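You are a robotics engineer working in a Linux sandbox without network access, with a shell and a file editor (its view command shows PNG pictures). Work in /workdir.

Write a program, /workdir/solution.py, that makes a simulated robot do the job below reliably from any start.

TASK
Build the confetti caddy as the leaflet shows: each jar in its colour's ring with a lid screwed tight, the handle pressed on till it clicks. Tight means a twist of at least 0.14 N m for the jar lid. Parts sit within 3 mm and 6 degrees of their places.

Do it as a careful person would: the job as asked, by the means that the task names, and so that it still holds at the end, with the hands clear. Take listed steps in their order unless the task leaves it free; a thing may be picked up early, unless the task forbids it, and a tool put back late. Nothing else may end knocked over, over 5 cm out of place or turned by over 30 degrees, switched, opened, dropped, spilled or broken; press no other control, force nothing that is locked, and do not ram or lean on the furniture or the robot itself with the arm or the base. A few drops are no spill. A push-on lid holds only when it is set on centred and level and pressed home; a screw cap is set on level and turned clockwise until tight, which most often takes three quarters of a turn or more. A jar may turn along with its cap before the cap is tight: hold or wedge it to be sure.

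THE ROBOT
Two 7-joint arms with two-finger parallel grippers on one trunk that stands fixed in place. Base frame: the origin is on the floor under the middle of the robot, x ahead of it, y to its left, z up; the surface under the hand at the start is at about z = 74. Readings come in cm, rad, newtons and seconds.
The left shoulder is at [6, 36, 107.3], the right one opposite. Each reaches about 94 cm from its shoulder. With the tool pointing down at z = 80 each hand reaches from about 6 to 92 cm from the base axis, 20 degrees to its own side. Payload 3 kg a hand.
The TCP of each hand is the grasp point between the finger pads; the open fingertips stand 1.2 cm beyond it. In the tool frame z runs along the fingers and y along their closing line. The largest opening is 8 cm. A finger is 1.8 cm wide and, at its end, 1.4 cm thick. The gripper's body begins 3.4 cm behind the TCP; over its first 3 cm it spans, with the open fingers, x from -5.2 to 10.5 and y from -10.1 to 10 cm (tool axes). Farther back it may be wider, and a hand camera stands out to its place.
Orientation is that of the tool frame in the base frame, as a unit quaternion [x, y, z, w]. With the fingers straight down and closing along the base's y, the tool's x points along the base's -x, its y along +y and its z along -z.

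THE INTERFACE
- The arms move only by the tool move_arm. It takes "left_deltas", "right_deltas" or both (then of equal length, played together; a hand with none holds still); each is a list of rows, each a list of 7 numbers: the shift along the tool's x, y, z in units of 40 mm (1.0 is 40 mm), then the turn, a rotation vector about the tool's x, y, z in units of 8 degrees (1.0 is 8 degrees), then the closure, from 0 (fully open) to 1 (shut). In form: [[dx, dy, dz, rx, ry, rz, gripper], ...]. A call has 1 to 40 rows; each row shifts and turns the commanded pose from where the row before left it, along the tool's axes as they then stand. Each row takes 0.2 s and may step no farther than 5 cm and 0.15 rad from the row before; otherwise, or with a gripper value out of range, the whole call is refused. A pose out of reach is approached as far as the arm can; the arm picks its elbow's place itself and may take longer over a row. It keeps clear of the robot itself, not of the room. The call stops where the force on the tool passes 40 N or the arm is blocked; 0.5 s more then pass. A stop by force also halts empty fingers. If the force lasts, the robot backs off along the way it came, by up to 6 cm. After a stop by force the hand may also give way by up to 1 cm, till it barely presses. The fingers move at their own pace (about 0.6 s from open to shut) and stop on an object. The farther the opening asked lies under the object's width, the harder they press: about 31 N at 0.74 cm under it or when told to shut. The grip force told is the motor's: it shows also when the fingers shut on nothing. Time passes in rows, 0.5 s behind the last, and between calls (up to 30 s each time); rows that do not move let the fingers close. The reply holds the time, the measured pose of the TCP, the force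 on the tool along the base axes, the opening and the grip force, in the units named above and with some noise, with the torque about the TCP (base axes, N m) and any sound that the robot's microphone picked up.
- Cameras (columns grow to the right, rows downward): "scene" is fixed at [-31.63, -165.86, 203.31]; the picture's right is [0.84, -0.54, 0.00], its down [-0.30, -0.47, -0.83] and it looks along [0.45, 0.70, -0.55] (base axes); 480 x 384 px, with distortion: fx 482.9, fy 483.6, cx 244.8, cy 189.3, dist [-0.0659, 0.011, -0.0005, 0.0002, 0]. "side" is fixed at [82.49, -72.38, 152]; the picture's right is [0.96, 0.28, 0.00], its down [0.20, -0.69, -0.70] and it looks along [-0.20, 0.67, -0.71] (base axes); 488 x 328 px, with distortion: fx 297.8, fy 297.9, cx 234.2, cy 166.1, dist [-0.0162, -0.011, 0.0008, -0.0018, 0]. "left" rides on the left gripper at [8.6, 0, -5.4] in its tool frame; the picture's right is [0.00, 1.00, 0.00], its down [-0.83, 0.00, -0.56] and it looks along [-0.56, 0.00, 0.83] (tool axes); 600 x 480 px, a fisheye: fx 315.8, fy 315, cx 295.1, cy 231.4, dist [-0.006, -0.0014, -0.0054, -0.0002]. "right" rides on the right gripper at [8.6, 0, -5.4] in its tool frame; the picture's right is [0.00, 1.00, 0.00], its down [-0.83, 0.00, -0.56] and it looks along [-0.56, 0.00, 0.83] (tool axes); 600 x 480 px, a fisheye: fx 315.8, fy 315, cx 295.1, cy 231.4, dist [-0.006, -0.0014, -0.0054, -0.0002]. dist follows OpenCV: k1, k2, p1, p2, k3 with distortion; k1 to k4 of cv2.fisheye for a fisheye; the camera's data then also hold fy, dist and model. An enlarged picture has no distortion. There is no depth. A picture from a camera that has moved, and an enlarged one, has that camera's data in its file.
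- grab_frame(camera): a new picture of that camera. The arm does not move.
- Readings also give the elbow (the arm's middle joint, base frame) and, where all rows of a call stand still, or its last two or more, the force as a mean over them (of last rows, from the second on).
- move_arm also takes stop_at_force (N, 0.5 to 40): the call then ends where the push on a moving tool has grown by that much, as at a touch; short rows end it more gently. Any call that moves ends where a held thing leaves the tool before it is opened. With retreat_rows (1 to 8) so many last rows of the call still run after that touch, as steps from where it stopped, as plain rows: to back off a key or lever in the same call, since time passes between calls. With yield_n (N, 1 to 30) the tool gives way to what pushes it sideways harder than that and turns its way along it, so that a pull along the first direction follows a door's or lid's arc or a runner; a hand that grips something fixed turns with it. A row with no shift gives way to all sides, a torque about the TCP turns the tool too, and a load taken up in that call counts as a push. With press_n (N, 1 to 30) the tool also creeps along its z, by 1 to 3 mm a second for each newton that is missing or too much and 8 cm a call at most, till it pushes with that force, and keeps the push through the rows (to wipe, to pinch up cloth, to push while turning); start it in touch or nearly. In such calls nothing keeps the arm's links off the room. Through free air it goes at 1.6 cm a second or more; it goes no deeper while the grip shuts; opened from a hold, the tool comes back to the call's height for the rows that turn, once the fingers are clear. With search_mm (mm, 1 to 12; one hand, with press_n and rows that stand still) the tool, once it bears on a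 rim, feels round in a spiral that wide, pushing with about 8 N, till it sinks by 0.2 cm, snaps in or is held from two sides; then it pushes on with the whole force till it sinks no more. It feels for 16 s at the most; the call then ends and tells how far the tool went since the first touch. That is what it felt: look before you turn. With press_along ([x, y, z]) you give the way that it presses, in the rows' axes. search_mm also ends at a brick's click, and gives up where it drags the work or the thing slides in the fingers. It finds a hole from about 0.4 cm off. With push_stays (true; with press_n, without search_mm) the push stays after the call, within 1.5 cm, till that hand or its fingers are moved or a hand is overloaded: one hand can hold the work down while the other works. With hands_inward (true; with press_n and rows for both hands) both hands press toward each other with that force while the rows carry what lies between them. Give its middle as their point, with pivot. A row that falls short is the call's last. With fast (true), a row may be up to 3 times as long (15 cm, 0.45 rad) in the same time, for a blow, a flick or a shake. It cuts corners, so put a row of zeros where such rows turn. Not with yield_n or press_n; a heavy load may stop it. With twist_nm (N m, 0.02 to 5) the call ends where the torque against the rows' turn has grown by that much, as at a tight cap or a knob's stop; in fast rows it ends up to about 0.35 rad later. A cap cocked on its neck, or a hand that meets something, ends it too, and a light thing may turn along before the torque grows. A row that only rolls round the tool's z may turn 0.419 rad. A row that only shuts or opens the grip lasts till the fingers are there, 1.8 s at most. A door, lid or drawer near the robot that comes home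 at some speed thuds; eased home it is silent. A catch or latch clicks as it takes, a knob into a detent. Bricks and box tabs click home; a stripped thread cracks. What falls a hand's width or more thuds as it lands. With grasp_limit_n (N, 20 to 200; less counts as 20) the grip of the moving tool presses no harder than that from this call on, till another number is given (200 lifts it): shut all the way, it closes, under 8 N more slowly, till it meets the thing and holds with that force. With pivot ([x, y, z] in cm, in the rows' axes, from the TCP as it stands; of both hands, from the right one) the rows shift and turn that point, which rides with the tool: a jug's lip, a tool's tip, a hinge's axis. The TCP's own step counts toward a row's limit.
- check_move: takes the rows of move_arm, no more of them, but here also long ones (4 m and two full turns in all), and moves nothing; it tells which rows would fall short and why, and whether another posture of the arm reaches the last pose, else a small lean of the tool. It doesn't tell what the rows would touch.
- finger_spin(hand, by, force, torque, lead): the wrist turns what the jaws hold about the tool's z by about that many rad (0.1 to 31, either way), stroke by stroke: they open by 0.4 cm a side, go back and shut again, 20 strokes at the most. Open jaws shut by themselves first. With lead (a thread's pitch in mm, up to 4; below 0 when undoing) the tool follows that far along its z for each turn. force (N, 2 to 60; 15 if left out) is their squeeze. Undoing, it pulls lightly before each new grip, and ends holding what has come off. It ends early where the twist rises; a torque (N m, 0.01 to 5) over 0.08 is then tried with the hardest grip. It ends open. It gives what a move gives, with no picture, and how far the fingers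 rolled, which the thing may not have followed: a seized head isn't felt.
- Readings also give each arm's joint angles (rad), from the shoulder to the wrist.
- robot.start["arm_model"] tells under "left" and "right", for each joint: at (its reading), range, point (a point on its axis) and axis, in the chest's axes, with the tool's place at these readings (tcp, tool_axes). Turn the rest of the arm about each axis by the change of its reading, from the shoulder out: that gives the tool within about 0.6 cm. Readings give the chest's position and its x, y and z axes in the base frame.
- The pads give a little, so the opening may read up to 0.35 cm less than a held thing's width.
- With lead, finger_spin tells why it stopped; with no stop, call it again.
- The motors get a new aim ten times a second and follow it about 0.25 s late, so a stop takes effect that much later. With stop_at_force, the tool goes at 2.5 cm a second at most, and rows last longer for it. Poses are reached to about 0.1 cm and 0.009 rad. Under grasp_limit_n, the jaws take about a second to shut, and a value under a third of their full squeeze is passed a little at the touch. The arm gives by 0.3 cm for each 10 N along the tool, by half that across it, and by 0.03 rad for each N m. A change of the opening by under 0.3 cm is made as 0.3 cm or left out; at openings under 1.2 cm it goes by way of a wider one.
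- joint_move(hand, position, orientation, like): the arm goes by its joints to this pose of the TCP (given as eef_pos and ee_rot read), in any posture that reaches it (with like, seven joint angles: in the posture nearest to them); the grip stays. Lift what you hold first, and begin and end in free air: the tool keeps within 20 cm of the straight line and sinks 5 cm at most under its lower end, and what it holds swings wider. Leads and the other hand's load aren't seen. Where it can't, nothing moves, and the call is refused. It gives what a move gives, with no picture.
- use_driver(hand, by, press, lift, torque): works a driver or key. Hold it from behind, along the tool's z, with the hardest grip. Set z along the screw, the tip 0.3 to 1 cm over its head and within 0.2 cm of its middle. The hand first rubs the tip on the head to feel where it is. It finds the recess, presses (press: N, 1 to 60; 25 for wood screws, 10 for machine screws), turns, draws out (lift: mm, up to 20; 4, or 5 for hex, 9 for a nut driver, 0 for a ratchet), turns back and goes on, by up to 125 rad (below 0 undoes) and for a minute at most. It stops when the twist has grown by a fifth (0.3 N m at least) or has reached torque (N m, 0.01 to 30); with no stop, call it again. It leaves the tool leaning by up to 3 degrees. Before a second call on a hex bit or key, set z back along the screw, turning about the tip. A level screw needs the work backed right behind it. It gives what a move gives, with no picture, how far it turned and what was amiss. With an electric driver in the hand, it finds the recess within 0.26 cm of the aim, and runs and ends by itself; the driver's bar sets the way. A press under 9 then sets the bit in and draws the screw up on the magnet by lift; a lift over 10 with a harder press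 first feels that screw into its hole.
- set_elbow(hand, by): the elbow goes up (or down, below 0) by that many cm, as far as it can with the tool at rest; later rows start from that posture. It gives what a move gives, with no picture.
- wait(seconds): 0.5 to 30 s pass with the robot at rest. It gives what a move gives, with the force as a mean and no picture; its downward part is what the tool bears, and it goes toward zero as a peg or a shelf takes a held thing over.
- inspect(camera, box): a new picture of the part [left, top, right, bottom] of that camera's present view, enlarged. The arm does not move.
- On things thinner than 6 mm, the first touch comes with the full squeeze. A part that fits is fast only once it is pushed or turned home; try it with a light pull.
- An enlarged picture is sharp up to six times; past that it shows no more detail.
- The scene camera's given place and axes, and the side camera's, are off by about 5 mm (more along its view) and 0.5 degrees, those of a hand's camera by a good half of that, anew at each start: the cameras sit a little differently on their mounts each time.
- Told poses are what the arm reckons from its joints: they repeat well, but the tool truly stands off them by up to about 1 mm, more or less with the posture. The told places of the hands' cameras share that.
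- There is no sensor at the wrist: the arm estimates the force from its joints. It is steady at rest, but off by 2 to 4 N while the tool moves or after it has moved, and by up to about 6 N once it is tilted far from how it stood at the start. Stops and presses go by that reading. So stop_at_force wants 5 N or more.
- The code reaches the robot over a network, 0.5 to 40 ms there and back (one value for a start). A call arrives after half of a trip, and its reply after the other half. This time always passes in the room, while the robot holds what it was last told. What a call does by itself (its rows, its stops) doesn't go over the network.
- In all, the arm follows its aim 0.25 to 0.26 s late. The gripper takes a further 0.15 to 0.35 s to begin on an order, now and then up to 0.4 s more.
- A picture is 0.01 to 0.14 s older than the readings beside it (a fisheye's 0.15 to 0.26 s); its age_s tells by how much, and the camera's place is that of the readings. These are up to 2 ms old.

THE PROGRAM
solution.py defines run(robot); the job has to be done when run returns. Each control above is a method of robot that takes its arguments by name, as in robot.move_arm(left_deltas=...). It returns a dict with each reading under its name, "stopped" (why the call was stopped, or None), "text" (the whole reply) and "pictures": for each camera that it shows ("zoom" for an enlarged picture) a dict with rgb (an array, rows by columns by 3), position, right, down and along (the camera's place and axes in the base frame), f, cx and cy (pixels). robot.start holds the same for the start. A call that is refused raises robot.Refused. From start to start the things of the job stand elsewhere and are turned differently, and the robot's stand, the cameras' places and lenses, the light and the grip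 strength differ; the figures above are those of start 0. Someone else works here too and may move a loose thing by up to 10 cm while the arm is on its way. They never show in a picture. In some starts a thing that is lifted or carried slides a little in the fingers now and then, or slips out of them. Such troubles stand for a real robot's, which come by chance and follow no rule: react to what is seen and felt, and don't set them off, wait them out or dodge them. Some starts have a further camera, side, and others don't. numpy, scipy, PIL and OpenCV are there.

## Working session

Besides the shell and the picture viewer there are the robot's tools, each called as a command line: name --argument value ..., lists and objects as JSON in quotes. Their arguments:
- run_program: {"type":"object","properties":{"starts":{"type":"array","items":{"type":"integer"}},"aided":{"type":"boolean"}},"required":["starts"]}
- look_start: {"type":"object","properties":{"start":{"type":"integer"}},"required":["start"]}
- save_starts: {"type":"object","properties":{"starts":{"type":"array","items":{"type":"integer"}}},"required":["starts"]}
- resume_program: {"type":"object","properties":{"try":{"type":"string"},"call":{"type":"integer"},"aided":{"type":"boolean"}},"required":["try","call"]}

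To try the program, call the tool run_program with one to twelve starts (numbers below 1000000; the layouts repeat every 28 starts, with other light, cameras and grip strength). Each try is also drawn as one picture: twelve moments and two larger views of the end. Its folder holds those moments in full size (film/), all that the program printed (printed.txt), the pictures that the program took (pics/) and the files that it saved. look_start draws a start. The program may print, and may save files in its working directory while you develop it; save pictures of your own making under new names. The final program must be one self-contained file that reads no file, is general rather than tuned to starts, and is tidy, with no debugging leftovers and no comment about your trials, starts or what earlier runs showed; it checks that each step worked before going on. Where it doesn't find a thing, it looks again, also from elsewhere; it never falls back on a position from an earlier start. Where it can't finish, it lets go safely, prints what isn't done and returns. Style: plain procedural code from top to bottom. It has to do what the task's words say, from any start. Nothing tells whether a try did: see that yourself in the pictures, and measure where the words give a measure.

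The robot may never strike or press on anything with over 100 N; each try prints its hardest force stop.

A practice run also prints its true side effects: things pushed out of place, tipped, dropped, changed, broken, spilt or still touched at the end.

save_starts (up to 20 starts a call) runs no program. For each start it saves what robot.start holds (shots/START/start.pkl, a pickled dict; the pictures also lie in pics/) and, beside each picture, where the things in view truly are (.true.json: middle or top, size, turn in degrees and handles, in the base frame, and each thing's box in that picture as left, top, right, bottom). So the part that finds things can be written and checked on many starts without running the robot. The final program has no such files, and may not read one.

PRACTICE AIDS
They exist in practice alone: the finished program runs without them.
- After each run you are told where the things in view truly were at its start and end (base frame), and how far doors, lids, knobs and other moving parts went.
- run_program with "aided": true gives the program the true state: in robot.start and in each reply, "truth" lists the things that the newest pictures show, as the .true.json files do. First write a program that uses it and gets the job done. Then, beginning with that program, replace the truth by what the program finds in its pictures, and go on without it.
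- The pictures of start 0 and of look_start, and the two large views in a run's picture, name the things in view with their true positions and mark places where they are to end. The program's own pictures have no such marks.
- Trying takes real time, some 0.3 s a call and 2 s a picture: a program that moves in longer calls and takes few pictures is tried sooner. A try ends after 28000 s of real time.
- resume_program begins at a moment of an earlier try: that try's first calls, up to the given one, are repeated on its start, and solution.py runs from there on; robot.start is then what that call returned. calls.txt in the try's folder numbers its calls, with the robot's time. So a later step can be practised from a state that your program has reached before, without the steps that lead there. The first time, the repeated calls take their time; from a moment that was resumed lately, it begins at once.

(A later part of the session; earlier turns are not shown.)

```bash
cd /workdir && cat src/50_survey.py src/60_handle.py
```

```text
# ---------------------------------------------------------------- looking round

def sweep(robot, middle, rows, sides, height):
    """Takes pictures with both hands at each distance ahead (rows) and to the side."""
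    views = []
    for i, side in enumerate(sides):
        for x in rows[::(-1) ** i]:
            for hand in HANDS:
                raise_elbow(robot, hand)
            move(robot, **{hand: [(np.array([x, middle + SIDE[hand] * side, height]), DOWN)] for hand in HANDS})
            views += [wide_view(robot, hand) for hand in HANDS]
    return views


def find_base(views, mat):
    yaws = np.arctan2(mat[1][1, 0], mat[1][0, 0]) + np.radians(np.arange(-30, 31, 3))
    base, _ = find_slab('base', views, mat[0], 17, 44, yaws)
    base = lock_on('base', base, best_views(views, base[0], 4), 2, .25, turn(np.arange(-.3, .31, .02)[:, None] * UP))
    return fit('base', base, best_views(views, base[0], 4), [.4, .4, .05, 0, 0, .02])


def find_work(robot, shift):
    """Finds the mat and the base, and measures the cameras' mounts by looking at the base from several sides."""
    views = sweep(robot, shift, [44, 56], [17], 105)
    mat, _ = find_slab('mat', views, np.array([65, 0]), 45, 75, np.radians(np.arange(-12, 13, 2)))
    base = find_base(views, mat)
    if match('base', base, views) < .3:
        raise Trouble('the base is not in sight')
    scene.update({'mat': mat, 'first mat': mat, 'base': base})
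    for hand in HANDS:
        park(robot, OTHER[hand])
        for yaw, tilt, back, height in (-90, 10, 2, 99), (-20, 25, 16, 95), (50, 0, 4, 99):
            yaw, tilt, bearing = np.radians([yaw * SIDE[hand], tilt, -25 * SIDE[hand]])
            pose = base[0] * [1, 1, 0] + height * UP - back * heading(yaw), pointing(yaw, tilt, bearing)
            move(robot, **{hand: [within_reach(hand, pose, 70)]})
            views += [close_view(robot, hand, base[0], 14), wide_view(robot, hand)]
    base, count = calibrate(views, calibrate(views, base)[0])
    if count < 3:
        raise Trouble("the base's holes do not show")
    mat = lock_on('mat', mat, views, 2, .25, turn(np.arange(-.06, .061, .01)[:, None] * UP))
    scene['base'], scene['first mat'] = base, fit('mat', mat, views, [1, 1, 0, 0, 0, .01])
    scene['wood'] = {hand: tints_at([view for view in views if view['hand'] == hand],
                                    base[0] + flat_grid(0, 5, 11, 1).reshape(-1, 3) @ base[1].T) for hand in HANDS}


def track_caddy(views, reach):
    """Measures anew where the base lies, or the plate on it; the seated parts go with it. Tells how well it matches."""
    plate = part_in('well plate')
    kind, pose = ('plate', plate['pose']) if plate else ('base', scene['base'])
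    views = [unobstructed(view, kind, pose[0]) for view in views]
    found = pose
    for wide, step, turns in [(reach, .3, np.arange(-12, 13) * .025)] * (reach > 2) + [(min(reach, 2), .15, np.arange(-5, 6) * .012)]:
        found = lock_on(kind, found, views, wide, step, turn(turns[:, None] * UP))
    found = fit(kind, found, views, [.2, .2, .15, 0, 0, .015], .25)
    quality = match(kind, found, views)
    note('caddy', kind=kind, before=pose, pose=found, quality=quality, seen=share_seen(kind, found, views[0]))  #dbg
    if quality > .3:
        scene['base'] = raised(found, scene['base'][0][2] - pose[0][2])
        for part in parts:
            part['pose'] = seat_for(part['seat'])['pose'] if part['seat'] else part['pose']
    return quality


def find_fixtures(views):
    """Measures anew where the caddy, the mat and the pillars' rack lie."""
    near = best_views(views, scene['base'][0], 4)
    if track_caddy(near, 2) < .55 and track_caddy(near, 11) < .3:
        raise Trouble('the caddy is not where it was')
    mat = lock_on('mat', scene['mat'], views, 11, .4, turn(np.arange(-.24, .25, .015)[:, None] * UP))
    mat = fit('mat', mat, views, [1, 1, 0, 0, 0, .02], .6)
    if 'stand' in scene:
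        scene['stand'] = compose(mat, compose(invert(scene['mat']), scene['stand']))
    scene['mat'] = mat
    yaws = np.arctan2(mat[1][1, 0], mat[1][0, 0]) + np.radians(np.arange(-6, 7, 3))
    scene['rack'], _ = find_slab('rack', views, mat[0], 14, 41, yaws)


def fit_resting(kind, start, views):
    """Fits a resting part to the pictures; one that nearly stands upright or lies flat is taken to do so exactly."""
    if kind == 'plate':
        return fit(kind, start, views, [.2, .2, .05, .005, .005, .02], .3)
    p, R = pose = fit(kind, start, views, [.15, .15, .06, .06, .06, .06], .25)
    if tilt_of(pose) < .08 and tilt_of(start) < .2:
        pose = fit(kind, (np.append(p[:2], start[0][2]), turn(swing(R[:, 2], UP)) @ R), views, [.2, .2, .04, 0, 0, 0], .2)
    elif lies_flat(kind, pose):
        R = tipped(np.radians(LYING[kind]) - tilt_of(pose), np.arctan2(R[1, 2], R[0, 2])) @ R
        pose = fit(kind, (resting(kind, p, R), R), views, [.2, .2, .04, 0, 0, .06], .2)
    return pose


def refit(part, views):
    """Measures a resting part's pose anew; tells how well it matches the pictures."""
    kind, (p, R) = part['kind'], part['pose']
    views = [unobstructed(view, kind, p, part) for view in views]
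    fits = [fit_resting(kind, start, views) for start in ((p, R), lock_on(kind, (p, R), views, .5, .1))]
    quality, pose = max(((match(kind, pose, views), pose) for pose in fits), key=lambda found: found[0])
    part['pose'] = pose = on_ground(kind, pose)
    note('refit', kind=kind, before=(p, R), pose=pose, quality=quality, seen=share_seen(kind, pose, views[-1]))  #dbg
    return quality


def check_seats(views):
    """Measures the seated parts anew. One that is off its seat counts as loose again; one that is gone is forgotten."""
    covered = ('plate', 'pillar') if part_in('well plate') else ()
    for part in [part for part in parts if part['seat'] and part['kind'] not in covered]:
        near = best_views(views, part['pose'][0], 6)
        if 'jar' in part['kind'] and not part.get('fast'):
            clear = [unobstructed(view, 'jar', part['pose'][0], part) for view in near]
            part['kind'] = settle('jar', part['colours'], part['pose'], clear)[1]
        if refit(part, near) < .2:
            parts[:] = others(part)
        elif sits_in(part, part['seat']):
            part['pose'] = seat_for(part['seat'])['pose']
        else:
            part['seat'] = None


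def survey(robot):
    """Looks over the whole work surface and finds all loose parts anew; from further places, too, if some are missing."""
    for hand in HANDS:
        park(robot, hand)
        set_grip(robot, hand, 8)
    x, y, _ = scene['base'][0]
    parts[:], views = [part for part in parts if part['seat']], []
    for ahead, sides in (0, [40, 17]), (-4, [28, 46]), (2, [34, 14]):
        views += sweep(robot, y, [max(x - 28 + ahead, 38), x - 16 + ahead, x - 4 + ahead], sides, 97)
        find_fixtures(views)
        check_seats(views)
        if not count_of('plate', ()):
            find_plate(views)
        for kind, colours, count in STOCK:
            find_parts(kind, colours, count, views)
        if count_of('plate', ()) and all(count_of(kind, colours) >= count for kind, colours, count in STOCK):
            break
    name_jars(views)
    for part, name in itertools.product(parts, SEATS):
        if part['name'] in (name, 'pillar') and SEATS[name][0] in part['kind'] and sits_in(part, name):
            part.update(seat=name, pose=seat_for(name)['pose'])
    tools = [part['pose'][0] for part in parts if part['kind'] in TOOL_HOLES and not part['seat'] and tilt_of(part['pose']) < .2]
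    if len(tools) == 2 and np.linalg.norm(tools[0] - tools[1]) < 7:
        yaw = np.arctan2(*(tools[0] - tools[1])[1::-1]) + np.pi / 2
        scene['stand'] = np.append(np.mean(tools, 0)[:2], SLABS['stand'][2]), turn(UP * yaw)
    if 'stand' in scene:
        near = best_views(views, scene['stand'][0], 6)
        stand = lock_on('stand', scene['stand'], near, 1, .15, turn(np.arange(-8, 9)[:, None] * .03 * UP))
        scene['stand'] = fit('stand', stand, near, [.2, .2, 0, 0, 0, .03])
    note('survey', scene=scene, parts=parts, mounts=mounts, views=len(views))  #dbg


# ---------------------------------------------------------------- picking and placing

def aim(part, pose, near):
    """The tool pose, in an orientation near the given one, at which a gripped part has a given pose."""
    p, R = part['grasp']
    tool = pose[1] @ R.T if part['kind'] == 'plate' else turn(swing(near @ R[:, 2], pose[1][:, 2])) @ near
    return pose[0] - tool @ p, tool


def drawn_back(tool, distance):
    """A tool pose moved away from what lies between the fingers, as nearly upward as these allow."""
    p, R = tool
    return p + distance * unit(UP - R[2, 1] * R[:, 1]), R


def check_neighbours(part, view):
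    """Makes sure that the loose parts round a part, as far as they show, still are where they were."""
    for other in others(part):
        kind, pose = other['kind'], other['pose']
        if not other['seat'] and np.linalg.norm(pose[0] - part['pose'][0]) < 16:
            clear = unobstructed(view, kind, pose[0], other)
            if share_seen(kind, pose, clear) > .6:
                quality = match(kind, lock_on(kind, pose, [clear], .4, .1), [clear])
                note('neighbour', kind=kind, pose=pose, quality=quality)  #dbg
                if quality < .12:
                    raise Trouble(f'a {kind} beside the {part["name"]} has moved')


def look_at(robot, hand, part, earlier=None):
    """Measures a resting part from close by, together with an earlier picture or with a wide one that shows its neighbours."""
    if earlier is None:
        earlier = wide_view(robot, hand)
        check_neighbours(part, earlier)
    view = close_view(robot, hand, part['pose'][0], 14 if part['kind'] == 'plate' else 6)
    if refit(part, [earlier, view]) < .25 or match(part['kind'], part['pose'], [view]) < .15:
        raise Trouble(f'the {part["name"]} is not where it was')
    return view


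def slipped_poses(part, pose, tool, views):
    """Fits of a gripped part to the pictures, starting from where it may have slid, leant or swung to between the pads."""
    kind, across, pads = part['kind'], tool[1][:, 1], tool[0] + np.outer([.25, -.4, .9], tool[1][:, 2])
    if kind == 'plate':
        return [fit(kind, pose, views, size * np.array([.1, .1, .15, .03, .03, .05]), size * .3, pose[1]) for size in (1, 2, 4)]
    down, reach = unit(across[2] * across - UP), .4 if kind == 'lid' else 1.4
    frame, starts = np.column_stack([down, np.cross(across, down) * .5, across]), []
    for swivel in 0, *np.outer([.03, .06, .11, .18, .26, .35, .45], [-1, 1]).ravel():
        leans = [turned(pose, swivel * across + a * np.cross(across, pose[1][:, 2]), pads[0]) for a in np.linspace(-.06, .06, 7)]
        slides = [lock_on(kind, (p + .3 * reach * down, R), views, reach, .07, frame=frame) for p, R in leans]
        starts.append(max(slides, key=lambda start: match(kind, start, views)))
    starts = pose, starts[0], *sorted(starts[1:], key=lambda start: -match(kind, start, views))[:3]
    fits = [fit(kind, start, views, [.08, .05, .08, .015, .025, .015], .2, tool[1], pads[0]) for start in starts]
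    return [found for found in fits if within(dict(part, pose=found), pads, .2).any()]


def locate_held(part, tool, views, doubt):
    """Measures where a part that may have slid in the fingers is; a new pose must match better by doubt, a far one by more."""
    kind, pose = part['kind'], compose(tool, part['grasp'])
    choices = pose, *slipped_poses(part, pose, tool, views)
    qualities = [match(kind, choice, views) for choice in choices]
    changes = np.array([np.linalg.norm(surface(kind) @ (R - pose[1]).T + p - pose[0], axis=1).max() for p, R in choices])
    best = np.argmax(qualities - doubt * (changes > 0) - .4 * np.minimum(changes, .6))
    part['pose'] = choices[best]
    note('hold', kind=kind, before=pose, pose=part['pose'], quality=qualities[best], seen=share_seen(kind, pose, views[0]), tool=tool, all=qualities, choices=choices, changes=changes)  #dbg
    if qualities[best] < .2:
        raise Trouble(f'the {part["name"]} does not sit in the fingers as it should')
    part['grasp'] = compose(invert(tool), part['pose'])


def holds(hand, part):
    return abs(readings[hand + '_gripper_width'] - part['width'] + .1) < .45


def check_hold(robot, hand, doubt=.06):
    """Makes sure that the hand still carries its part and measures how that sits; gives the picture taken."""
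    part, tool = loads[hand], tool_pose(hand)
    if not holds(hand, part):
        raise Trouble(f'the {part["name"]} has slipped in the fingers')
    view = close_view(robot, hand, compose(tool, part['grasp'])[0] - UP * 2, 14 if part['kind'] == 'plate' else 7)
    locate_held(part, tool, [view], doubt)
    return view


def grip(robot, hand, part):
    """Shuts the fingers on a part, which centres it between them."""
    set_grip(robot, hand, 0)
    if not holds(hand, part):
        set_grip(robot, hand, part['width'] + PLAY)
        raise Trouble(f'the fingers missed the {part["name"]}')
    part['grasp'] = centred(compose(invert(tool_pose(hand)), part['pose']))
    loads[hand] = part


def reach_for(robot, part, way):
    """Brings the open fingers round a part, looking at it on the way down, and shuts them."""
    hand = way['hand']
    part.update(pose=way['start'], grasp=way['grasp'], width=way['width'])
    goal = lambda: aim(part, part['pose'], way['take'])
    park(robot, OTHER[hand])
    set_grip(robot, hand, opening(part['kind'], part['pose'], way))
    top = (part['pose'][0] + surface(part['kind']) @ part['pose'][1].T)[:, 2].max()
    gap = max(top - goal()[0][2], 0) + 1.8
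    travel(robot, hand, drawn_back(goal(), gap + 4))
    view = look_at(robot, hand, part)
    move(robot, **{hand: [drawn_back(goal(), gap)]})
    look_at(robot, hand, part, view)
    move(robot, **{hand: [drawn_back(goal(), gap)]})
    if feel(robot, hand, goal(), 7) and np.linalg.norm(tool_pose(hand)[0] - goal()[0]) > .25:
        raise Trouble(f'the fingers met something beside the {part["name"]}')
    grip(robot, hand, part)
    part['origin'] = seat_for(part['seat']) if part['seat'] else dict(pose=part['pose'], depth=2.2, mark=None)


def lift(robot, hand):
    """Draws the gripped part straight up out of its place; a jar that leans in a ring is set upright first."""
    part = loads[hand]
    part['seat'] = None
    for ring in [seat_for(f'{colour} jar') for colour in RINGS if 'jar' in part['kind'] and tilt_of(part['pose']) > .1]:
        if np.linalg.norm(part['pose'][0] - ring['pose'][0]) < 1.2:
            move(robot, **{hand: [aim(part, raised(ring['pose'], .4), tool_pose(hand)[1])]})
            part['origin'] = ring
    end = raised(tool_pose(hand), 6)
    if feel(robot, hand, end, 20, .5):
        raise Trouble(f'the {part["name"]} did not come along')
    check_hold(robot, hand, -.03)


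def find_seat(robot, hand, name, view):
    """The pose of a seat as seen from where the hand is: by the whole caddy first, then by its hole, ring or jar."""
    shows = name == 'well plate' or track_caddy([wide_view(robot, hand)], .8) > .3
    seat = seat_for(name)
    (p, R), mark = seat['pose'], seat['mark']
    if mark in MARK_HEIGHTS:
        pose = np.append(p[:2], scene['base'][0][2] + MARK_HEIGHTS[mark]), R
        view = unobstructed(view, mark, pose[0], part_in(name.replace('lid', 'jar')))
        found = fit(mark, lock_on(mark, pose, [view], .25, .06), [view], [.1, .1, .02, 0, 0, 0], .15)
        note('mark', kind=mark, before=pose, pose=found, quality=match(mark, found, [view]), seen=share_seen(mark, found, view))  #dbg
        if match(mark, found, [view]) > .3:
            p, shows = np.append(found[0][:2], p[2]), True
    if not shows:
        raise Trouble('the caddy is not where it was')
    return p, R


def sink(robot, hand, height, stop):
    """Lowers the tool until what it holds bears; where that is above the given height, feels for the way in."""
    left = lambda: tool_pose(hand)[0][2] - height
    push = lambda force: feel(robot, hand, raised(tool_pose(hand), -left() - .6), force, .2)

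    def hop(blocked, count, shifted):
        # A long part would swivel in the fingers if it were dragged, so it hops outward from the first touch.
        first = tool_pose(hand)
        for k in range(1, count + 1):
            if left() > blocked:
                move(robot, **{hand: [raised(tool_pose(hand), .5), raised(shifted(first, np.sqrt(k) * heading(2.4 * k)), .5)]})
                push(6)
                note('search', name=stop.get('name'), left=left())  #dbg

    push(7)
    note('touch', name=stop.get('name'), left=left())  #dbg
    if stop['mark'] == 'ring':
        hop(stop['depth'] - .8, 12, lambda pose, way: (pose[0] + .15 * way, pose[1]))
    for twist in (.01, -.02, .03, -.04) * (stop['depth'] > 0):
        if left() < .35 or stop['mark'] == 'ring' and left() > stop['depth'] - .8:
            break
        press(robot, hand, 10)
        p, R = tool_pose(hand)
        if left() > max(stop['depth'] - .45, .35):
            press(robot, hand, 12, search_mm=3)
        elif left() > .35 and stop['mark'] == 'tool hole':
            mouth = np.append(loads[hand]['pose'][0][:2], scene['base'][0][2] + MARK_HEIGHTS['tool hole'])
            hop(.35, 18, lambda pose, way: turned(pose, .022 * way, mouth))
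            break
        elif left() > .35:
            play(robot, {hand: [(p + .3 * UP, R), (p + .3 * UP, turn(UP * twist) @ R)]})
        push(7)
        note('search', name=stop.get('name'), left=left())  #dbg
    return left()


def set_down(robot, hand, stop, near):
    """Brings the carried part to a seat or a rest and lowers it until it bears there."""
    part, pose = loads[hand], stop['pose']
    travel(robot, hand, raised(aim(part, pose, near), stop['depth'] + 2.5))
    view = check_hold(robot, hand)
    if stop['mark']:
        pose = find_seat(robot, hand, stop['name'], view)
    goal = aim(part, pose, near)
    move(robot, **{hand: [raised(goal, stop['depth'] + 2), raised(goal, stop['depth'] + .6)]})
    part['pose'] = pose
    left = sink(robot, hand, goal[0][2], stop)
    part['pose'] = compose(tool_pose(hand), part['grasp'])
    if left > .5 or stop['mark'] and left < -.5:
        raise Trouble(f'the {part["name"]} did not go home')


def let_go(robot, hand, seat):
    """Opens the fingers, draws them off and checks that the part has stayed."""
    part = loads.pop(hand)
    set_grip(robot, hand, opening(part['kind'], part['pose'], dict(part, play=PLAY)))
    part['seat'] = seat
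    move(robot, **{hand: [drawn_back(tool_pose(hand), 6)]})
    quality = refit(part, [close_view(robot, hand, part['pose'][0], 14 if part['kind'] == 'plate' else 6)])
    if quality < .2 or seat and not sits_in(part, seat):
        part['seat'] = None
        raise Trouble(f'the {part["name"]} did not stay where it was put')
    if seat:
        note('seated', name=seat, pose=part['pose'], seat=seat_for(seat)['pose'])  #dbg
        part['pose'] = seat_for(seat)['pose']


def bring(robot, part, goals, way):
    """Brings a part to one of its goals, by way of rests where that needs another grip. The hand still holds it there."""
    for _ in range(5):
        if way is None:
            break
        note('way', name=part['name'], way=way)  #dbg
        if way['stop'].get('name') == 'well plate':
            # The plate will hide the base, so the base is measured beforehand from the same posture.
            park(robot, OTHER[way['hand']])
            travel(robot, way['hand'], (way['stop']['pose'][0] + UP * (way['stop']['depth'] + 4.3), way['give']))
            if track_caddy([wide_view(robot, way['hand'])], .8) < .3:
                raise Trouble('the base is not where it was')
        reach_for(robot, part, way)
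        lift(robot, way['hand'])
        set_down(robot, way['hand'], way['stop'], way['arc'][0] if way['stop']['mark'] == 'jar' else way['give'])
        if any(way['stop'] is goal for goal in goals):
            return way
        let_go(robot, way['hand'], None)
        way = plan(part, goals)
    raise Trouble(f'no way to bring the {part["name"]} to its place')


def put_away(robot, hand):
    """Puts a carried part back where it came from, or else on a free place that suits the grip."""
    part, tries = loads[hand], 0
    with contextlib.suppress(Trouble):
        check_hold(robot, hand, -.03)
    for stop in part['origin'], *rests_for(part, False), *rests_for(part, True):
        costs = grasp_costs(part, stop['pose'], [dict(part, play=PLAY, penalty=0)], obstacles(part))[HANDS.index(hand), 0]
        if hand in loads and tries < 2 and np.isfinite(costs.min()):
            tries += 1
            with contextlib.suppress(Trouble):
                park(robot, OTHER[hand])
                set_down(robot, hand, stop, tool_choices(stop['pose'], part['grasp'])[1][costs.argmin()])
                let_go(robot, hand, stop.get('name'))


def rise(robot, hand):
    """Takes a hand up and away; an arm whose shoulder or wrist has flipped goes back into its usual posture."""
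    p, R = tool = tool_pose(hand)
    clear = (p - 8 * R[:, 2], R) if R[2, 2] > -.3 else drawn_back(tool, 5)
    angles = readings[hand + '_joint angles']
    flipped = abs(angles[0]) > 1.8 or abs(angles[2]) > 1.8 or angles[5] < 0
    height = 106 if flipped else 0 if hand in loads else 100
    play(robot, {hand: line(hand, tool, clear) + line(hand, clear, raised(clear, max(height - clear[0][2], 0)))})
    if flipped:
        place, usual = PARKED[hand][0] + 8 * UP, [.3 * SIDE[hand], .1, 0, 2, 0, 1, .3 * SIDE[hand]]
        readings.update(robot.joint_move(hand=hand, position=place.tolist(), orientation=[0, 1, 0, 0], like=usual))


def free_hands(robot):
    """Leaves both hands empty and clear of the work, whatever they were doing."""
    for hand in sorted(HANDS, key=lambda hand: hand in loads):
        if hand in loads and readings[hand + '_gripper_width'] > .5:
            rise(robot, hand)
            put_away(robot, hand)
        if loads.pop(hand, None) and readings[hand + '_gripper_width'] > .5:
            feel(robot, hand, raised(tool_pose(hand), TABLE + 1 - tool_pose(hand)[0][2]), 7)
        set_grip(robot, hand, min(readings[hand + '_gripper_width'] + PLAY, 8))
        rise(robot, hand)
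```

```bash
cd /workdir && cat src/70_job.py src/90_debug.py exp/drop.py; cat tmp/dev.py; cat tmp/ed.py; nproc
```

```text
# ---------------------------------------------------------------- lids

def screw_in_place(robot, hand, jar, arc, angle):
    """Turns a lid clockwise on its jar, stroke by stroke, under a light push."""
    while angle > 0:
        start, stroke = tool_pose(hand), min(angle, max(len(arc) - 1, 1) * AROUND[1])
        axis = compose(start, jar['grasp'])[0]
        turning = lambda pose, by: [(axis + turn(UP * a) @ (pose[0] - axis), turn(UP * a) @ pose[1])
                                    for a in np.linspace(0, by, int(abs(by) / .14) + 2)]
        if press(robot, hand, 6, turning(start, -stroke)) or not holds(hand, jar):
            raise Trouble(f'the lid of the {jar["name"]} does not turn')
        angle -= stroke
        note('stroke', stroke=stroke, drop=start[0][2] - tool_pose(hand)[0][2])  #dbg
        if angle > 0:
            back = turning(raised(turning(start, -stroke)[-1], tool_pose(hand)[0][2] - start[0][2]), min(stroke, angle))
            set_grip(robot, hand, jar['width'] + PLAY)
            play(robot, {hand: [raised(pose, .3) for pose in back]})
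            move(robot, **{hand: back[-1:]})
            set_grip(robot, hand, 0)


def hand_over(robot, jar, giver, taker, width):
    """Shuts one hand on a jar that the other holds, and opens the other."""
    held = dict(jar)
    jar['width'] = width
    try:
        grip(robot, taker, jar)
    except Trouble:
        jar.update(held)
        raise
    del loads[giver]
    set_grip(robot, giver, held['width'] + 2.2)
    if not holds(taker, jar):
        raise Trouble(f'the {jar["name"]} has slipped out of the {taker} hand')


def tighten(robot, hand, jar):
    """Holds a lifted jar by its body with the other hand and turns its lid until the twist is high enough."""
    helper, (x, y, _) = OTHER[hand], scene['base'][0]
    travel(robot, hand, aim(jar, (np.array([max(x - 14, 52), y / 2 + 4 * SIDE[hand], 97]), LEVEL), DOWN))
    check_hold(robot, hand)
    R = pointing(-1.35 * SIDE[helper], 1.62, -1.35 * SIDE[helper])
    beside = lambda gap: (jar['pose'][0] - 2.2 * jar['pose'][1][:, 2] - (gap + .25) * R[:, 2], R)
    set_grip(robot, helper, 6)
    travel(robot, helper, beside(8))
    carry = dict(jar), tool_pose(hand)[1]
    jar['pose'] = fit(jar['kind'], jar['pose'], [close_view(robot, helper, jar['pose'][0], 7)], [.1, .1, 0, 0, 0, 0], .3, R)
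    move(robot, **{helper: [beside(3)]})
    if feel(robot, helper, beside(0), 8):
        raise Trouble(f'the {helper} hand met the {jar["name"]} too early')
    hand_over(robot, jar, hand, helper, 3.8)
    p, axes = jar['pose']
    over = p + 4.95 * axes[:, 2], turn(swing(UP, axes[:, 2])) @ DOWN
    move(robot, **{hand: [over]})
    readings.update(robot.finger_spin(hand=hand, by=9, force=20, torque=.22, lead=3.5))
    note('spin', text=readings['text'][-130:], stopped=readings['stopped'])  #dbg
    jar['fast'] = 'rose to the torque' in str(readings['stopped'])
    move(robot, **{hand: [over]})
    close_view(robot, helper, jar['pose'][0], 7); note('spun', name=jar['name'])  #dbg
    # The felt twist is noisy, so a last stroke goes on until the lightly shut fingers slide on the lid.
    set_grip(robot, hand, 0, grasp_limit_n=24)
    play(robot, {hand: [(over[0], over[1] @ turn(UP * angle)) for angle in np.linspace(.1, .8, 8)]})
    set_grip(robot, hand, 5.6, grasp_limit_n=200)
    close_view(robot, helper, jar['pose'][0], 7); note('spun', name=jar['name'])  #dbg
    move(robot, **{hand: [aim(carry[0], jar['pose'], carry[1])]})
    hand_over(robot, jar, helper, hand, 3.4)
    move(robot, **{helper: [beside(8)]})
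    park(robot, helper)
    check_hold(robot, hand, -.03)


def close_jar(robot, name, part, way):
    """Starts a lid on a seated jar, takes the jar out to tighten the lid, and puts it back into its ring."""
    jar, ring = part_in(name.replace('lid', 'jar')), seat_for(name.replace('lid', 'jar'))
    if part is jar:
        reach_for(robot, jar, dict(way, take=way['arc'][0]))
    else:
        lidded.add(jar['colours'])
        way = bring(robot, part, [way['goal']], way)
        parts[:] = others(part)
        jar.update(kind='closed jar', width=part['width'], grasp=compose(part['grasp'], (-UP * LID_ON_JAR, LEVEL)), origin=ring)
        loads[way['hand']] = jar
    hand = way['hand']
    screw_in_place(robot, hand, jar, way['arc'], 4.4)
    lift(robot, hand)
    tighten(robot, hand, jar)
    set_down(robot, hand, ring, way['give'])
    let_go(robot, hand, ring['name'])
    if not jar['fast']:
        raise Trouble(f'the {name} did not get tight')


# ---------------------------------------------------------------- the job

def move_aside(robot, part, suits):
    """Brings a part to a rest that suits, if there is a way."""
    rests = [rest for lying in (False, True) for rest in rests_for(part, lying) if suits(rest)]
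    way = plan(part, rests)
    if way:
        let_go(robot, bring(robot, part, rests, way)['hand'], None)


def clear_round_base(robot):
    """Moves aside the lids and the handle where the built caddy would keep the hands from them."""
    caddy = [block(scene['base'], 6.25, 12.5, .2, 80.2), block(scene['base'], 3.4, 6.2, 2.2, 86), block(scene['base'], 0, 10.6, 1, 87)]
    for part in parts:
        if part['kind'] in ('lid', 'handle') and not part['seat'] and distances(part['pose'][0], caddy) < 12:
            ways = grasps(part['kind'])
            cost = lambda pose: grasp_costs(part, pose, ways, np.vstack([obstacles(part), caddy])).min()
            if cost(part['pose']) > 8:
                move_aside(robot, part, lambda rest: cost(rest['pose']) < 3)


def make_room(robot, part):
    """Takes a loose neighbour away from a part that cannot be gripped."""
    apart = lambda thing: np.linalg.norm((thing['pose'][0] - part['pose'][0])[:2])
    for other in sorted(others(part), key=apart):
        if not other['seat'] and apart(other) < 12:
            move_aside(robot, other, lambda rest: apart(rest) > 16)
            if apart(other) > 12:
                return


def press_handle(robot, handle, way):
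    """Pushes the handle down on its post with the shut fingertips, harder and harder until it clicks."""
    hand, R = way['hand'], way['give']
    clicked = lambda: any('snap' in sound for sound in sounds)
    if not clicked():
        park(robot, OTHER[hand])
        touching = handle['pose'][0] + 4.2 * UP - 1.15 * R[:, 2], R
        travel(robot, hand, raised(touching, 3))
        set_grip(robot, hand, 0)
        feel(robot, hand, raised(touching, -1), 6, .2)
        for force in 12, 18, 24, 30:
            if not clicked():
                press(robot, hand, force)
                note('press', force=force, z=tool_pose(hand)[0] - touching[0], clicked=clicked())  #dbg
        if not clicked():
            feel(robot, hand, raised(tool_pose(hand), -.4), 8, .05)
        move(robot, **{hand: [raised(touching, 5)]})
    handle['fast'] = clicked()
    if not handle['fast']:
        raise Trouble('the handle did not click')


def steps_left():
    """The steps that are not done; a lid has to be tight on a seated jar, and the handle has to have clicked."""
    done = [part['seat'] for part in parts if part['kind'] != 'handle']
    done += [part['seat'].replace('jar', 'lid') for part in parts if part['seat'] and part.get('fast')]
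    return [name for name in SEATS if name not in done]


def parts_for(name):
    """The parts that could go to a seat: upright ones before others, near ones before far ones."""
    kind, begun = SEATS[name][0], part_in(name.replace('lid', 'jar'))
    if begun and begun['kind'] != 'jar':
        return [begun]
    loose = [part for part in parts if part['name'] in (name, kind) and part['name'] != 'jar' and not part['seat']]
    return sorted(loose, key=lambda part: (tilt_of(part['pose']) > .1, np.linalg.norm(part['pose'][0] - seat_for(name)['pose'][0])))


def next_step(robot):
    """The next step of the leaflet; among steps of one kind, an easy one goes before an awkward one."""
    left, options = steps_left(), []
    for name in [name for name in left if SEATS[name][0] == SEATS[left[0]][0]]:
        for part in parts_for(name)[:3]:
            seat = seat_for(part['seat'] or name)
            way = plan(part, [seat])
            if way:
                options.append((name, part, dict(way, goal=seat)))
                if way['cost'] < 2 * REGRASP:
                    return options[-1]
    if not options:
        for part in parts_for(left[0])[:1]:
            make_room(robot, part)
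        raise Trouble(f'no part for the {left[0]} is in sight and in reach')
    return min(options, key=lambda option: option[2]['cost'])


def build(robot):
    while steps_left():
        name, part, way = next_step(robot)
        if SEATS[name][0] == 'lid':
            close_jar(robot, name, part, way)
        elif part['seat']:
            press_handle(robot, part, way)
        else:
            sounds.clear()
            let_go(robot, bring(robot, part, [way['goal']], way)['hand'], name)
        note('done', name=name)  #dbg


def run(robot):
    readings.update(robot.start)
    fewest, idle = len(SEATS), 0
    while idle < 5:
        try:
            if 'wood' not in scene:
                find_work(robot, (0, 6, -6, 3, -3)[idle])
            survey(robot)
            if not steps_left():
                break
            clear_round_base(robot)
            build(robot)
        except (Trouble, robot.Refused) as trouble:
            print('Looking again:', trouble)
            note('trouble', text=str(trouble))  #dbg
            with contextlib.suppress(robot.Refused):
                free_hands(robot)
        idle = 0 if len(steps_left()) < fewest else idle + 1
        fewest = min(fewest, len(steps_left()))
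    for hand in HANDS:
        with contextlib.suppress(Trouble, robot.Refused, KeyError):
            park(robot, hand)
    print('Not done: ' + ', '.join(steps_left()) if steps_left() else 'The caddy is built.')


import pickle, time, traceback, copy
LOG, NOTES, COUNT = [], [], dict(calls=0, pictures=0)


def note(tag, **data):
    NOTES.append(copy.deepcopy(dict(data, tag=tag, time=readings.get('time'), call=COUNT['calls'], picture=COUNT['pictures'], truth=COUNT.get('truth'))))
    if tag in ('done', 'trouble', 'survey'):
        pickle.dump(NOTES, open('notes.pkl', 'wb'))
    if tag in ('done', 'survey'):
        pickle.dump(dict(scene=scene, parts=parts, mounts=mounts, lidded=lidded, closures=closures), open('state%d.pkl' % COUNT['calls'], 'wb'))


def log_move(paths, options):
    NOTES.append(dict(tag='move', call=COUNT['calls'], time=readings['time'], options=options, stopped=readings['stopped'], text=readings['text'],
                      ends={h: p[-1] for h, p in paths.items()}, tools={h: tool_pose(h) for h in paths}))


class Watched:
    def __init__(self, robot):
        self.robot, self.start, self.Refused = robot, robot.start, robot.Refused

    def __getattr__(self, name):
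        def call(**arguments):
            COUNT['calls'] += 1
            reply = getattr(self.robot, name)(**arguments)
            if reply.get('pictures'):
                COUNT['pictures'] += 1
                COUNT['truth'] = [(t['name'], t.get('centre'), t.get('yaw'), t.get('tilt')) for t in reply.get('truth', [])]
            return reply
        return call


plain_run = run


def run(robot):
    began = time.time()
    try:
        plain_run(Watched(robot))
    except Exception:
        print(*[l for l in traceback.format_exc().splitlines() if "File" in l][-3:], traceback.format_exc().splitlines()[-1])
    pickle.dump(NOTES, open('notes.pkl', 'wb'))
    print('sim %.0f real %.0f calls %d' % (readings['time'], time.time() - began, COUNT['calls']))


# ---- practice only: parts are let fall on their way, to try the recovery
RATES = {'pillar': .1, 'plate': 0, 'jar': .25, 'closed jar': .3, 'lid': .3, 'scoop': .8, 'pen': .8, 'handle': .35}
DROP = dict(left=None, rng=None, done=[], given_up=set(), misses={})
plain_lift, plain_play, plain_sink, plain_hand_over, plain_left, plain_next = lift, play, sink, hand_over, steps_left, next_step


def lift(robot, hand):
    DROP['rng'] = rng = DROP['rng'] or np.random.default_rng(int(abs(scene['base'][0]).sum() * 1e4))
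    part = loads[hand]
    again = part['kind'] in ('scoop', 'pen', 'handle', 'plate') and part['kind'] in DROP['done'] or DROP['done'][-1:] == [part['kind']] and rng.random() < .6
    DROP['left'] = rng.uniform(2, 35) if rng.random() < RATES[part['kind']] and not again else None
    plain_lift(robot, hand)


def sink(*arguments):
    DROP['left'] = None
    return plain_sink(*arguments)


def hand_over(*arguments):
    DROP['left'] = None
    return plain_hand_over(*arguments)


def play(robot, paths, **options):
    for hand, path in paths.items():
        if hand in loads and DROP['left'] is not None:
            far = np.cumsum(np.linalg.norm(np.diff([tool_pose(hand)[0]] + [p for p, _ in path], axis=0), axis=1))
            if far[-1] > DROP['left']:
                k = min(int(np.argmax(far > DROP['left'])), 36)
                rows = rows_for(hand, path[:k + 3])
                for row in rows[max(k - 1, 0):]:
                    row[6] = 1 - (loads[hand]['width'] + .8) / 8
                readings.update(robot.move_arm(**{hand + '_deltas': rows}))
                DROP['left'] = None
                DROP['done'].append(loads[hand]['kind'])
                note('drop', kind=loads[hand]['kind'], name=loads[hand]['name'], at=compose((path[k][0], path[k][1]), loads[hand]['grasp'])[0].round(1), base=scene['base'][0].round(1))
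                set_grip(robot, hand, 0)
                return 'the held thing left the tool (test)'
            DROP['left'] -= far[-1]
    return plain_play(robot, paths, **options)


def steps_left():
    return [name for name in plain_left() if name not in DROP['given_up']]


def next_step(robot):
    first = steps_left()[0]
    DROP['misses'][first] = DROP['misses'].get(first, 0) + 1
    stuck = [n['text'] for n in NOTES if n['tag'] in ('trouble', 'done') and n.setdefault('text', '') is not None][-3:]
    if len(stuck) == 3 and all(stuck) and DROP['misses'][first] > 3 and SEATS[first][0] not in ('pillar', 'plate'):
        DROP['given_up'] |= {first, first.replace('jar', 'lid')}
        note('gave up', name=first)
        print('gave up', first)
        note('done', name='-')
        if not steps_left():
            raise Trouble('end')
    return plain_next(robot)
import sys,glob,json,numpy as np,cv2,time
from scipy.spatial.transform import Rotation
np.set_printoptions(precision=3,suppress=True,linewidth=200)
def loadp(path):
    c=json.load(open(path[:-4]+'.json')); c['dist']=np.array(c.get('dist',[])); c['rgb']=cv2.imread(path)[:,:,::-1].copy(); return c
def save(p,rgb): cv2.imwrite(p,np.ascontiguousarray(np.clip(rgb,0,255).astype(np.uint8)[:,:,::-1]))
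def grid(ims,cols,size=None):
    if size: ims=[cv2.resize(i,size,interpolation=cv2.INTER_CUBIC) for i in ims]
    ims=list(ims)
    while len(ims)%cols: ims.append(ims[0]*0)
    return np.vstack([np.hstack(ims[i:i+cols]) for i in range(0,len(ims),cols)])
UP=np.array([0.,0,1]); HANDS=('left','right')
def turn(v): return Rotation.from_rotvec(v).as_matrix()
def unit(v): return v/(np.linalg.norm(v,axis=-1,keepdims=True)+1e-12)
def overlay(v,items,c=None,rad=None,size=500,flip=True):
    im=np.float32(v['rgb']); k=size/max(im.shape[:2]); o=np.zeros(2)
    if c is not None:
        u=project(v,np.array(c,float)); r=rad/np.linalg.norm(c-v['eye'])*v['f'][0]; k=size/2/r; o=u-r
    im=cv2.warpAffine(im,np.array([[k,0,-k*o[0]],[0,k,-k*o[1]]],float),(size,size),flags=cv2.INTER_CUBIC)
    for kind,ps in items:
        for u in (project(v,edges(kind,ps,v,.15)[0])-o)*k:
            if abs(u).max()<5000: cv2.circle(im,tuple(int(x*16) for x in u),13,(0,255,0) if kind!='jar' else (255,0,0),-1,cv2.LINE_AA,4)
    return im[::-1,::-1].copy() if flip else im
def load_src(*names):
    for f in sorted(glob.glob('src/*.py')):
        if not names or any(n in f for n in names): exec(compile(open(f).read(),f,'exec'),globals())
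def survey017(d):
    L=json.load(open(d+'log.json')); scene.clear(); parts.clear(); mounts.update(left=np.zeros(6),right=np.zeros(6))
    W=[make_view(loadp(f),'left' if 'left' in f else 'right',8) for f in sorted(glob.glob(d+'pics/*_left.png')+glob.glob(d+'pics/*_right.png'))]
    Z=[make_view(loadp(f),HANDS[i//3],8) for i,f in enumerate(sorted(glob.glob(d+'pics/*zoom.png')))]
    return L['truth'],W,Z
import pickle,os
def survey(d,cache=True):
    L=json.load(open(d+'log.json')); scene.clear(); parts.clear(); mounts.update(left=np.zeros(6),right=np.zeros(6))
    W=[make_view(loadp(f),'left' if 'left' in f else 'right',8) for f in sorted(glob.glob(d+'pics/*_left.png')+glob.glob(d+'pics/*_right.png'))]
    zs=sorted(glob.glob(d+'pics/*zoom.png'))
    Z=[make_view(loadp(f),HANDS[i//3],8) for i,f in enumerate(zs[-6:])]
    X=[make_view(loadp(f),'right',8) for f in zs[:-6]]
    if cache and os.path.exists(d+'cal.pkl'):
        m,base,mat=pickle.load(open(d+'cal.pkl','rb')); mounts.update(m)
    else:
        mat,s=find_slab('mat',W[4:6],np.array([65,0]),45,75,np.radians(np.arange(-12,13,2)))
        base,s2=find_slab('base',W[4:6],mat[0],17,44,np.radians(np.arange(-12,13,2)))
        base=lock_on('base',base,W[4:8],2,.25,turn(np.arange(-.3,.31,.02)[:,None]*UP))
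        base,n=calibrate(W[2:]+Z,base); base,n=calibrate(W[2:]+Z,base)
        mat=lock_on('mat',(mat[0],base[1]),W[2:10],2,.25); mat=fit('mat',mat,W[2:10],[1,1,0,0,0,.01])
        pickle.dump((dict(mounts),base,mat),open(d+'cal.pkl','wb'))
    for v in W+Z+X: apply_mount(v)
    scene.update(base=base,mat=mat); scene['first mat']=mat
    return L['truth'],W,Z,X
SURVEYS=sorted(glob.glob('runs/01[78]_start*/'),key=lambda d:int(d.split('start')[1][:-1]))
def why(part,pose,n=4,ways=None):
    blocks=obstacles(part); res=[]
    for way in ways or grasps(part['kind']):
        P,Rs=tool_choices(pose,way['grasp']); pts,needs=hand_points(opening(part['kind'],pose,way))
        for hand in HANDS:
            be,_=shortfalls(hand,P,Rs,blocks)
            for a in np.flatnonzero(be<3):
                pl=P[a]+pts@Rs[a].T; sp=distances(pl,blocks)-needs; i=sp.argmin()
                res.append((min(sp[i],-be[a]),hand,way,Rs[a],be[a],sp[i],pts[i],pl[i]))
    for m,hand,w,R,be,sp,pt,pl in sorted(res,key=lambda r:-r[0])[:n]:
        j=np.argmin([distances(pl,[b]) for b in blocks]); g=w['grasp']
        print('   %.2f %s h%.1f w%.1f+%.1f pen %.1f tilt %d yaw %d beyond %.1f spare %.2f pt %s'%(m,hand,-(g[0]-UP*.25)@g[1][:,2],w['width'],w['play'],w['penalty'],np.degrees(np.arccos(min(1,-R[2,2]))),np.degrees(np.arctan2(-R[1,0],-R[0,0])),be,sp,pt.round(1)),'obst',(blocks[j,:2]-scene['base'][0][:2]).round(1),blocks[j,6])
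desc=lambda R:'%d/%d'%(np.degrees(np.arccos(min(1,-R[2,2]))),np.degrees(np.arctan2(-R[1,0],-R[0,0])))
def way_text(w): return w and '%s %.1f %s>%s to %s h%.1f w%.1f+%.1f'%(w['hand'],w['cost'],desc(w['take']),desc(w['give']),w['stop'].get('name') or ('up' if w['stop']['pose'][1][2,2]>.9 else 'lie'),-(w['grasp'][0]-.25*UP)@w['grasp'][1][:,2],w['width'],w['play'])
def notes(d): return pickle.load(open('runs/%s/notes.pkl'%d,'rb'))
def pics(d): return [f for f in sorted(glob.glob('runs/%s/pics/*.png'%d),key=lambda f:(int(os.path.basename(f).split('_')[0]),f)) if not os.path.basename(f).startswith('000_')]
def picture(d,i,hand=None,width=8):
    f=pics(d)[i-1]; return make_view(loadp(f),hand or ('left' if 'left' in f else 'right'),width)
def replay_survey(d,k=0):
    n=[n for n in notes(d) if n['tag']=='survey'][k]; scene.clear(); scene.update(n['scene']); scene.setdefault('first mat',[m for m in notes(d) if m['tag']=='survey'][0]['scene']['mat']); mounts.update(n['mounts']); parts[:]=n['parts']
    return n,[picture(d,i) for i in range(n['picture']-n.get('views',12)+1,n['picture']+1)]
LOG=[]
def note(*a,**k): pass
def any_view(d,i,N,width=None):
    f=pics(d)[i-1]; pic=loadp(f); tools={}; widths=dict(left=8,right=8); import re
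    c=min([m['call'] for m in N if m.get('picture',0)>=i] or [10**9])
    for n in N:
        if n['tag']=='move' and n['call']<=c:
            tools.update(n['tools']); widths={h:float(re.search(h+'_gripper_width: (.*)',n['text'])[1]) for h in HANDS}
    hand='left' if 'left' in f else 'right' if 'right' in f else min(tools,key=lambda h:np.linalg.norm(tools[h][0]+tools[h][1]@CAMERA_PLACE-pic['position']))
    return make_view(pic,hand,width or widths[hand])
def ed(f,*pairs):
    f='/workdir/src/'+f if not f.startswith('/') else f; s=open(f).read()
    for a,b in zip(pairs[::2],pairs[1::2]):
        assert s.count(a)==1,(s.count(a),a)
        s=s.replace(a,b)
    open(f,'w').write(s)
2
```

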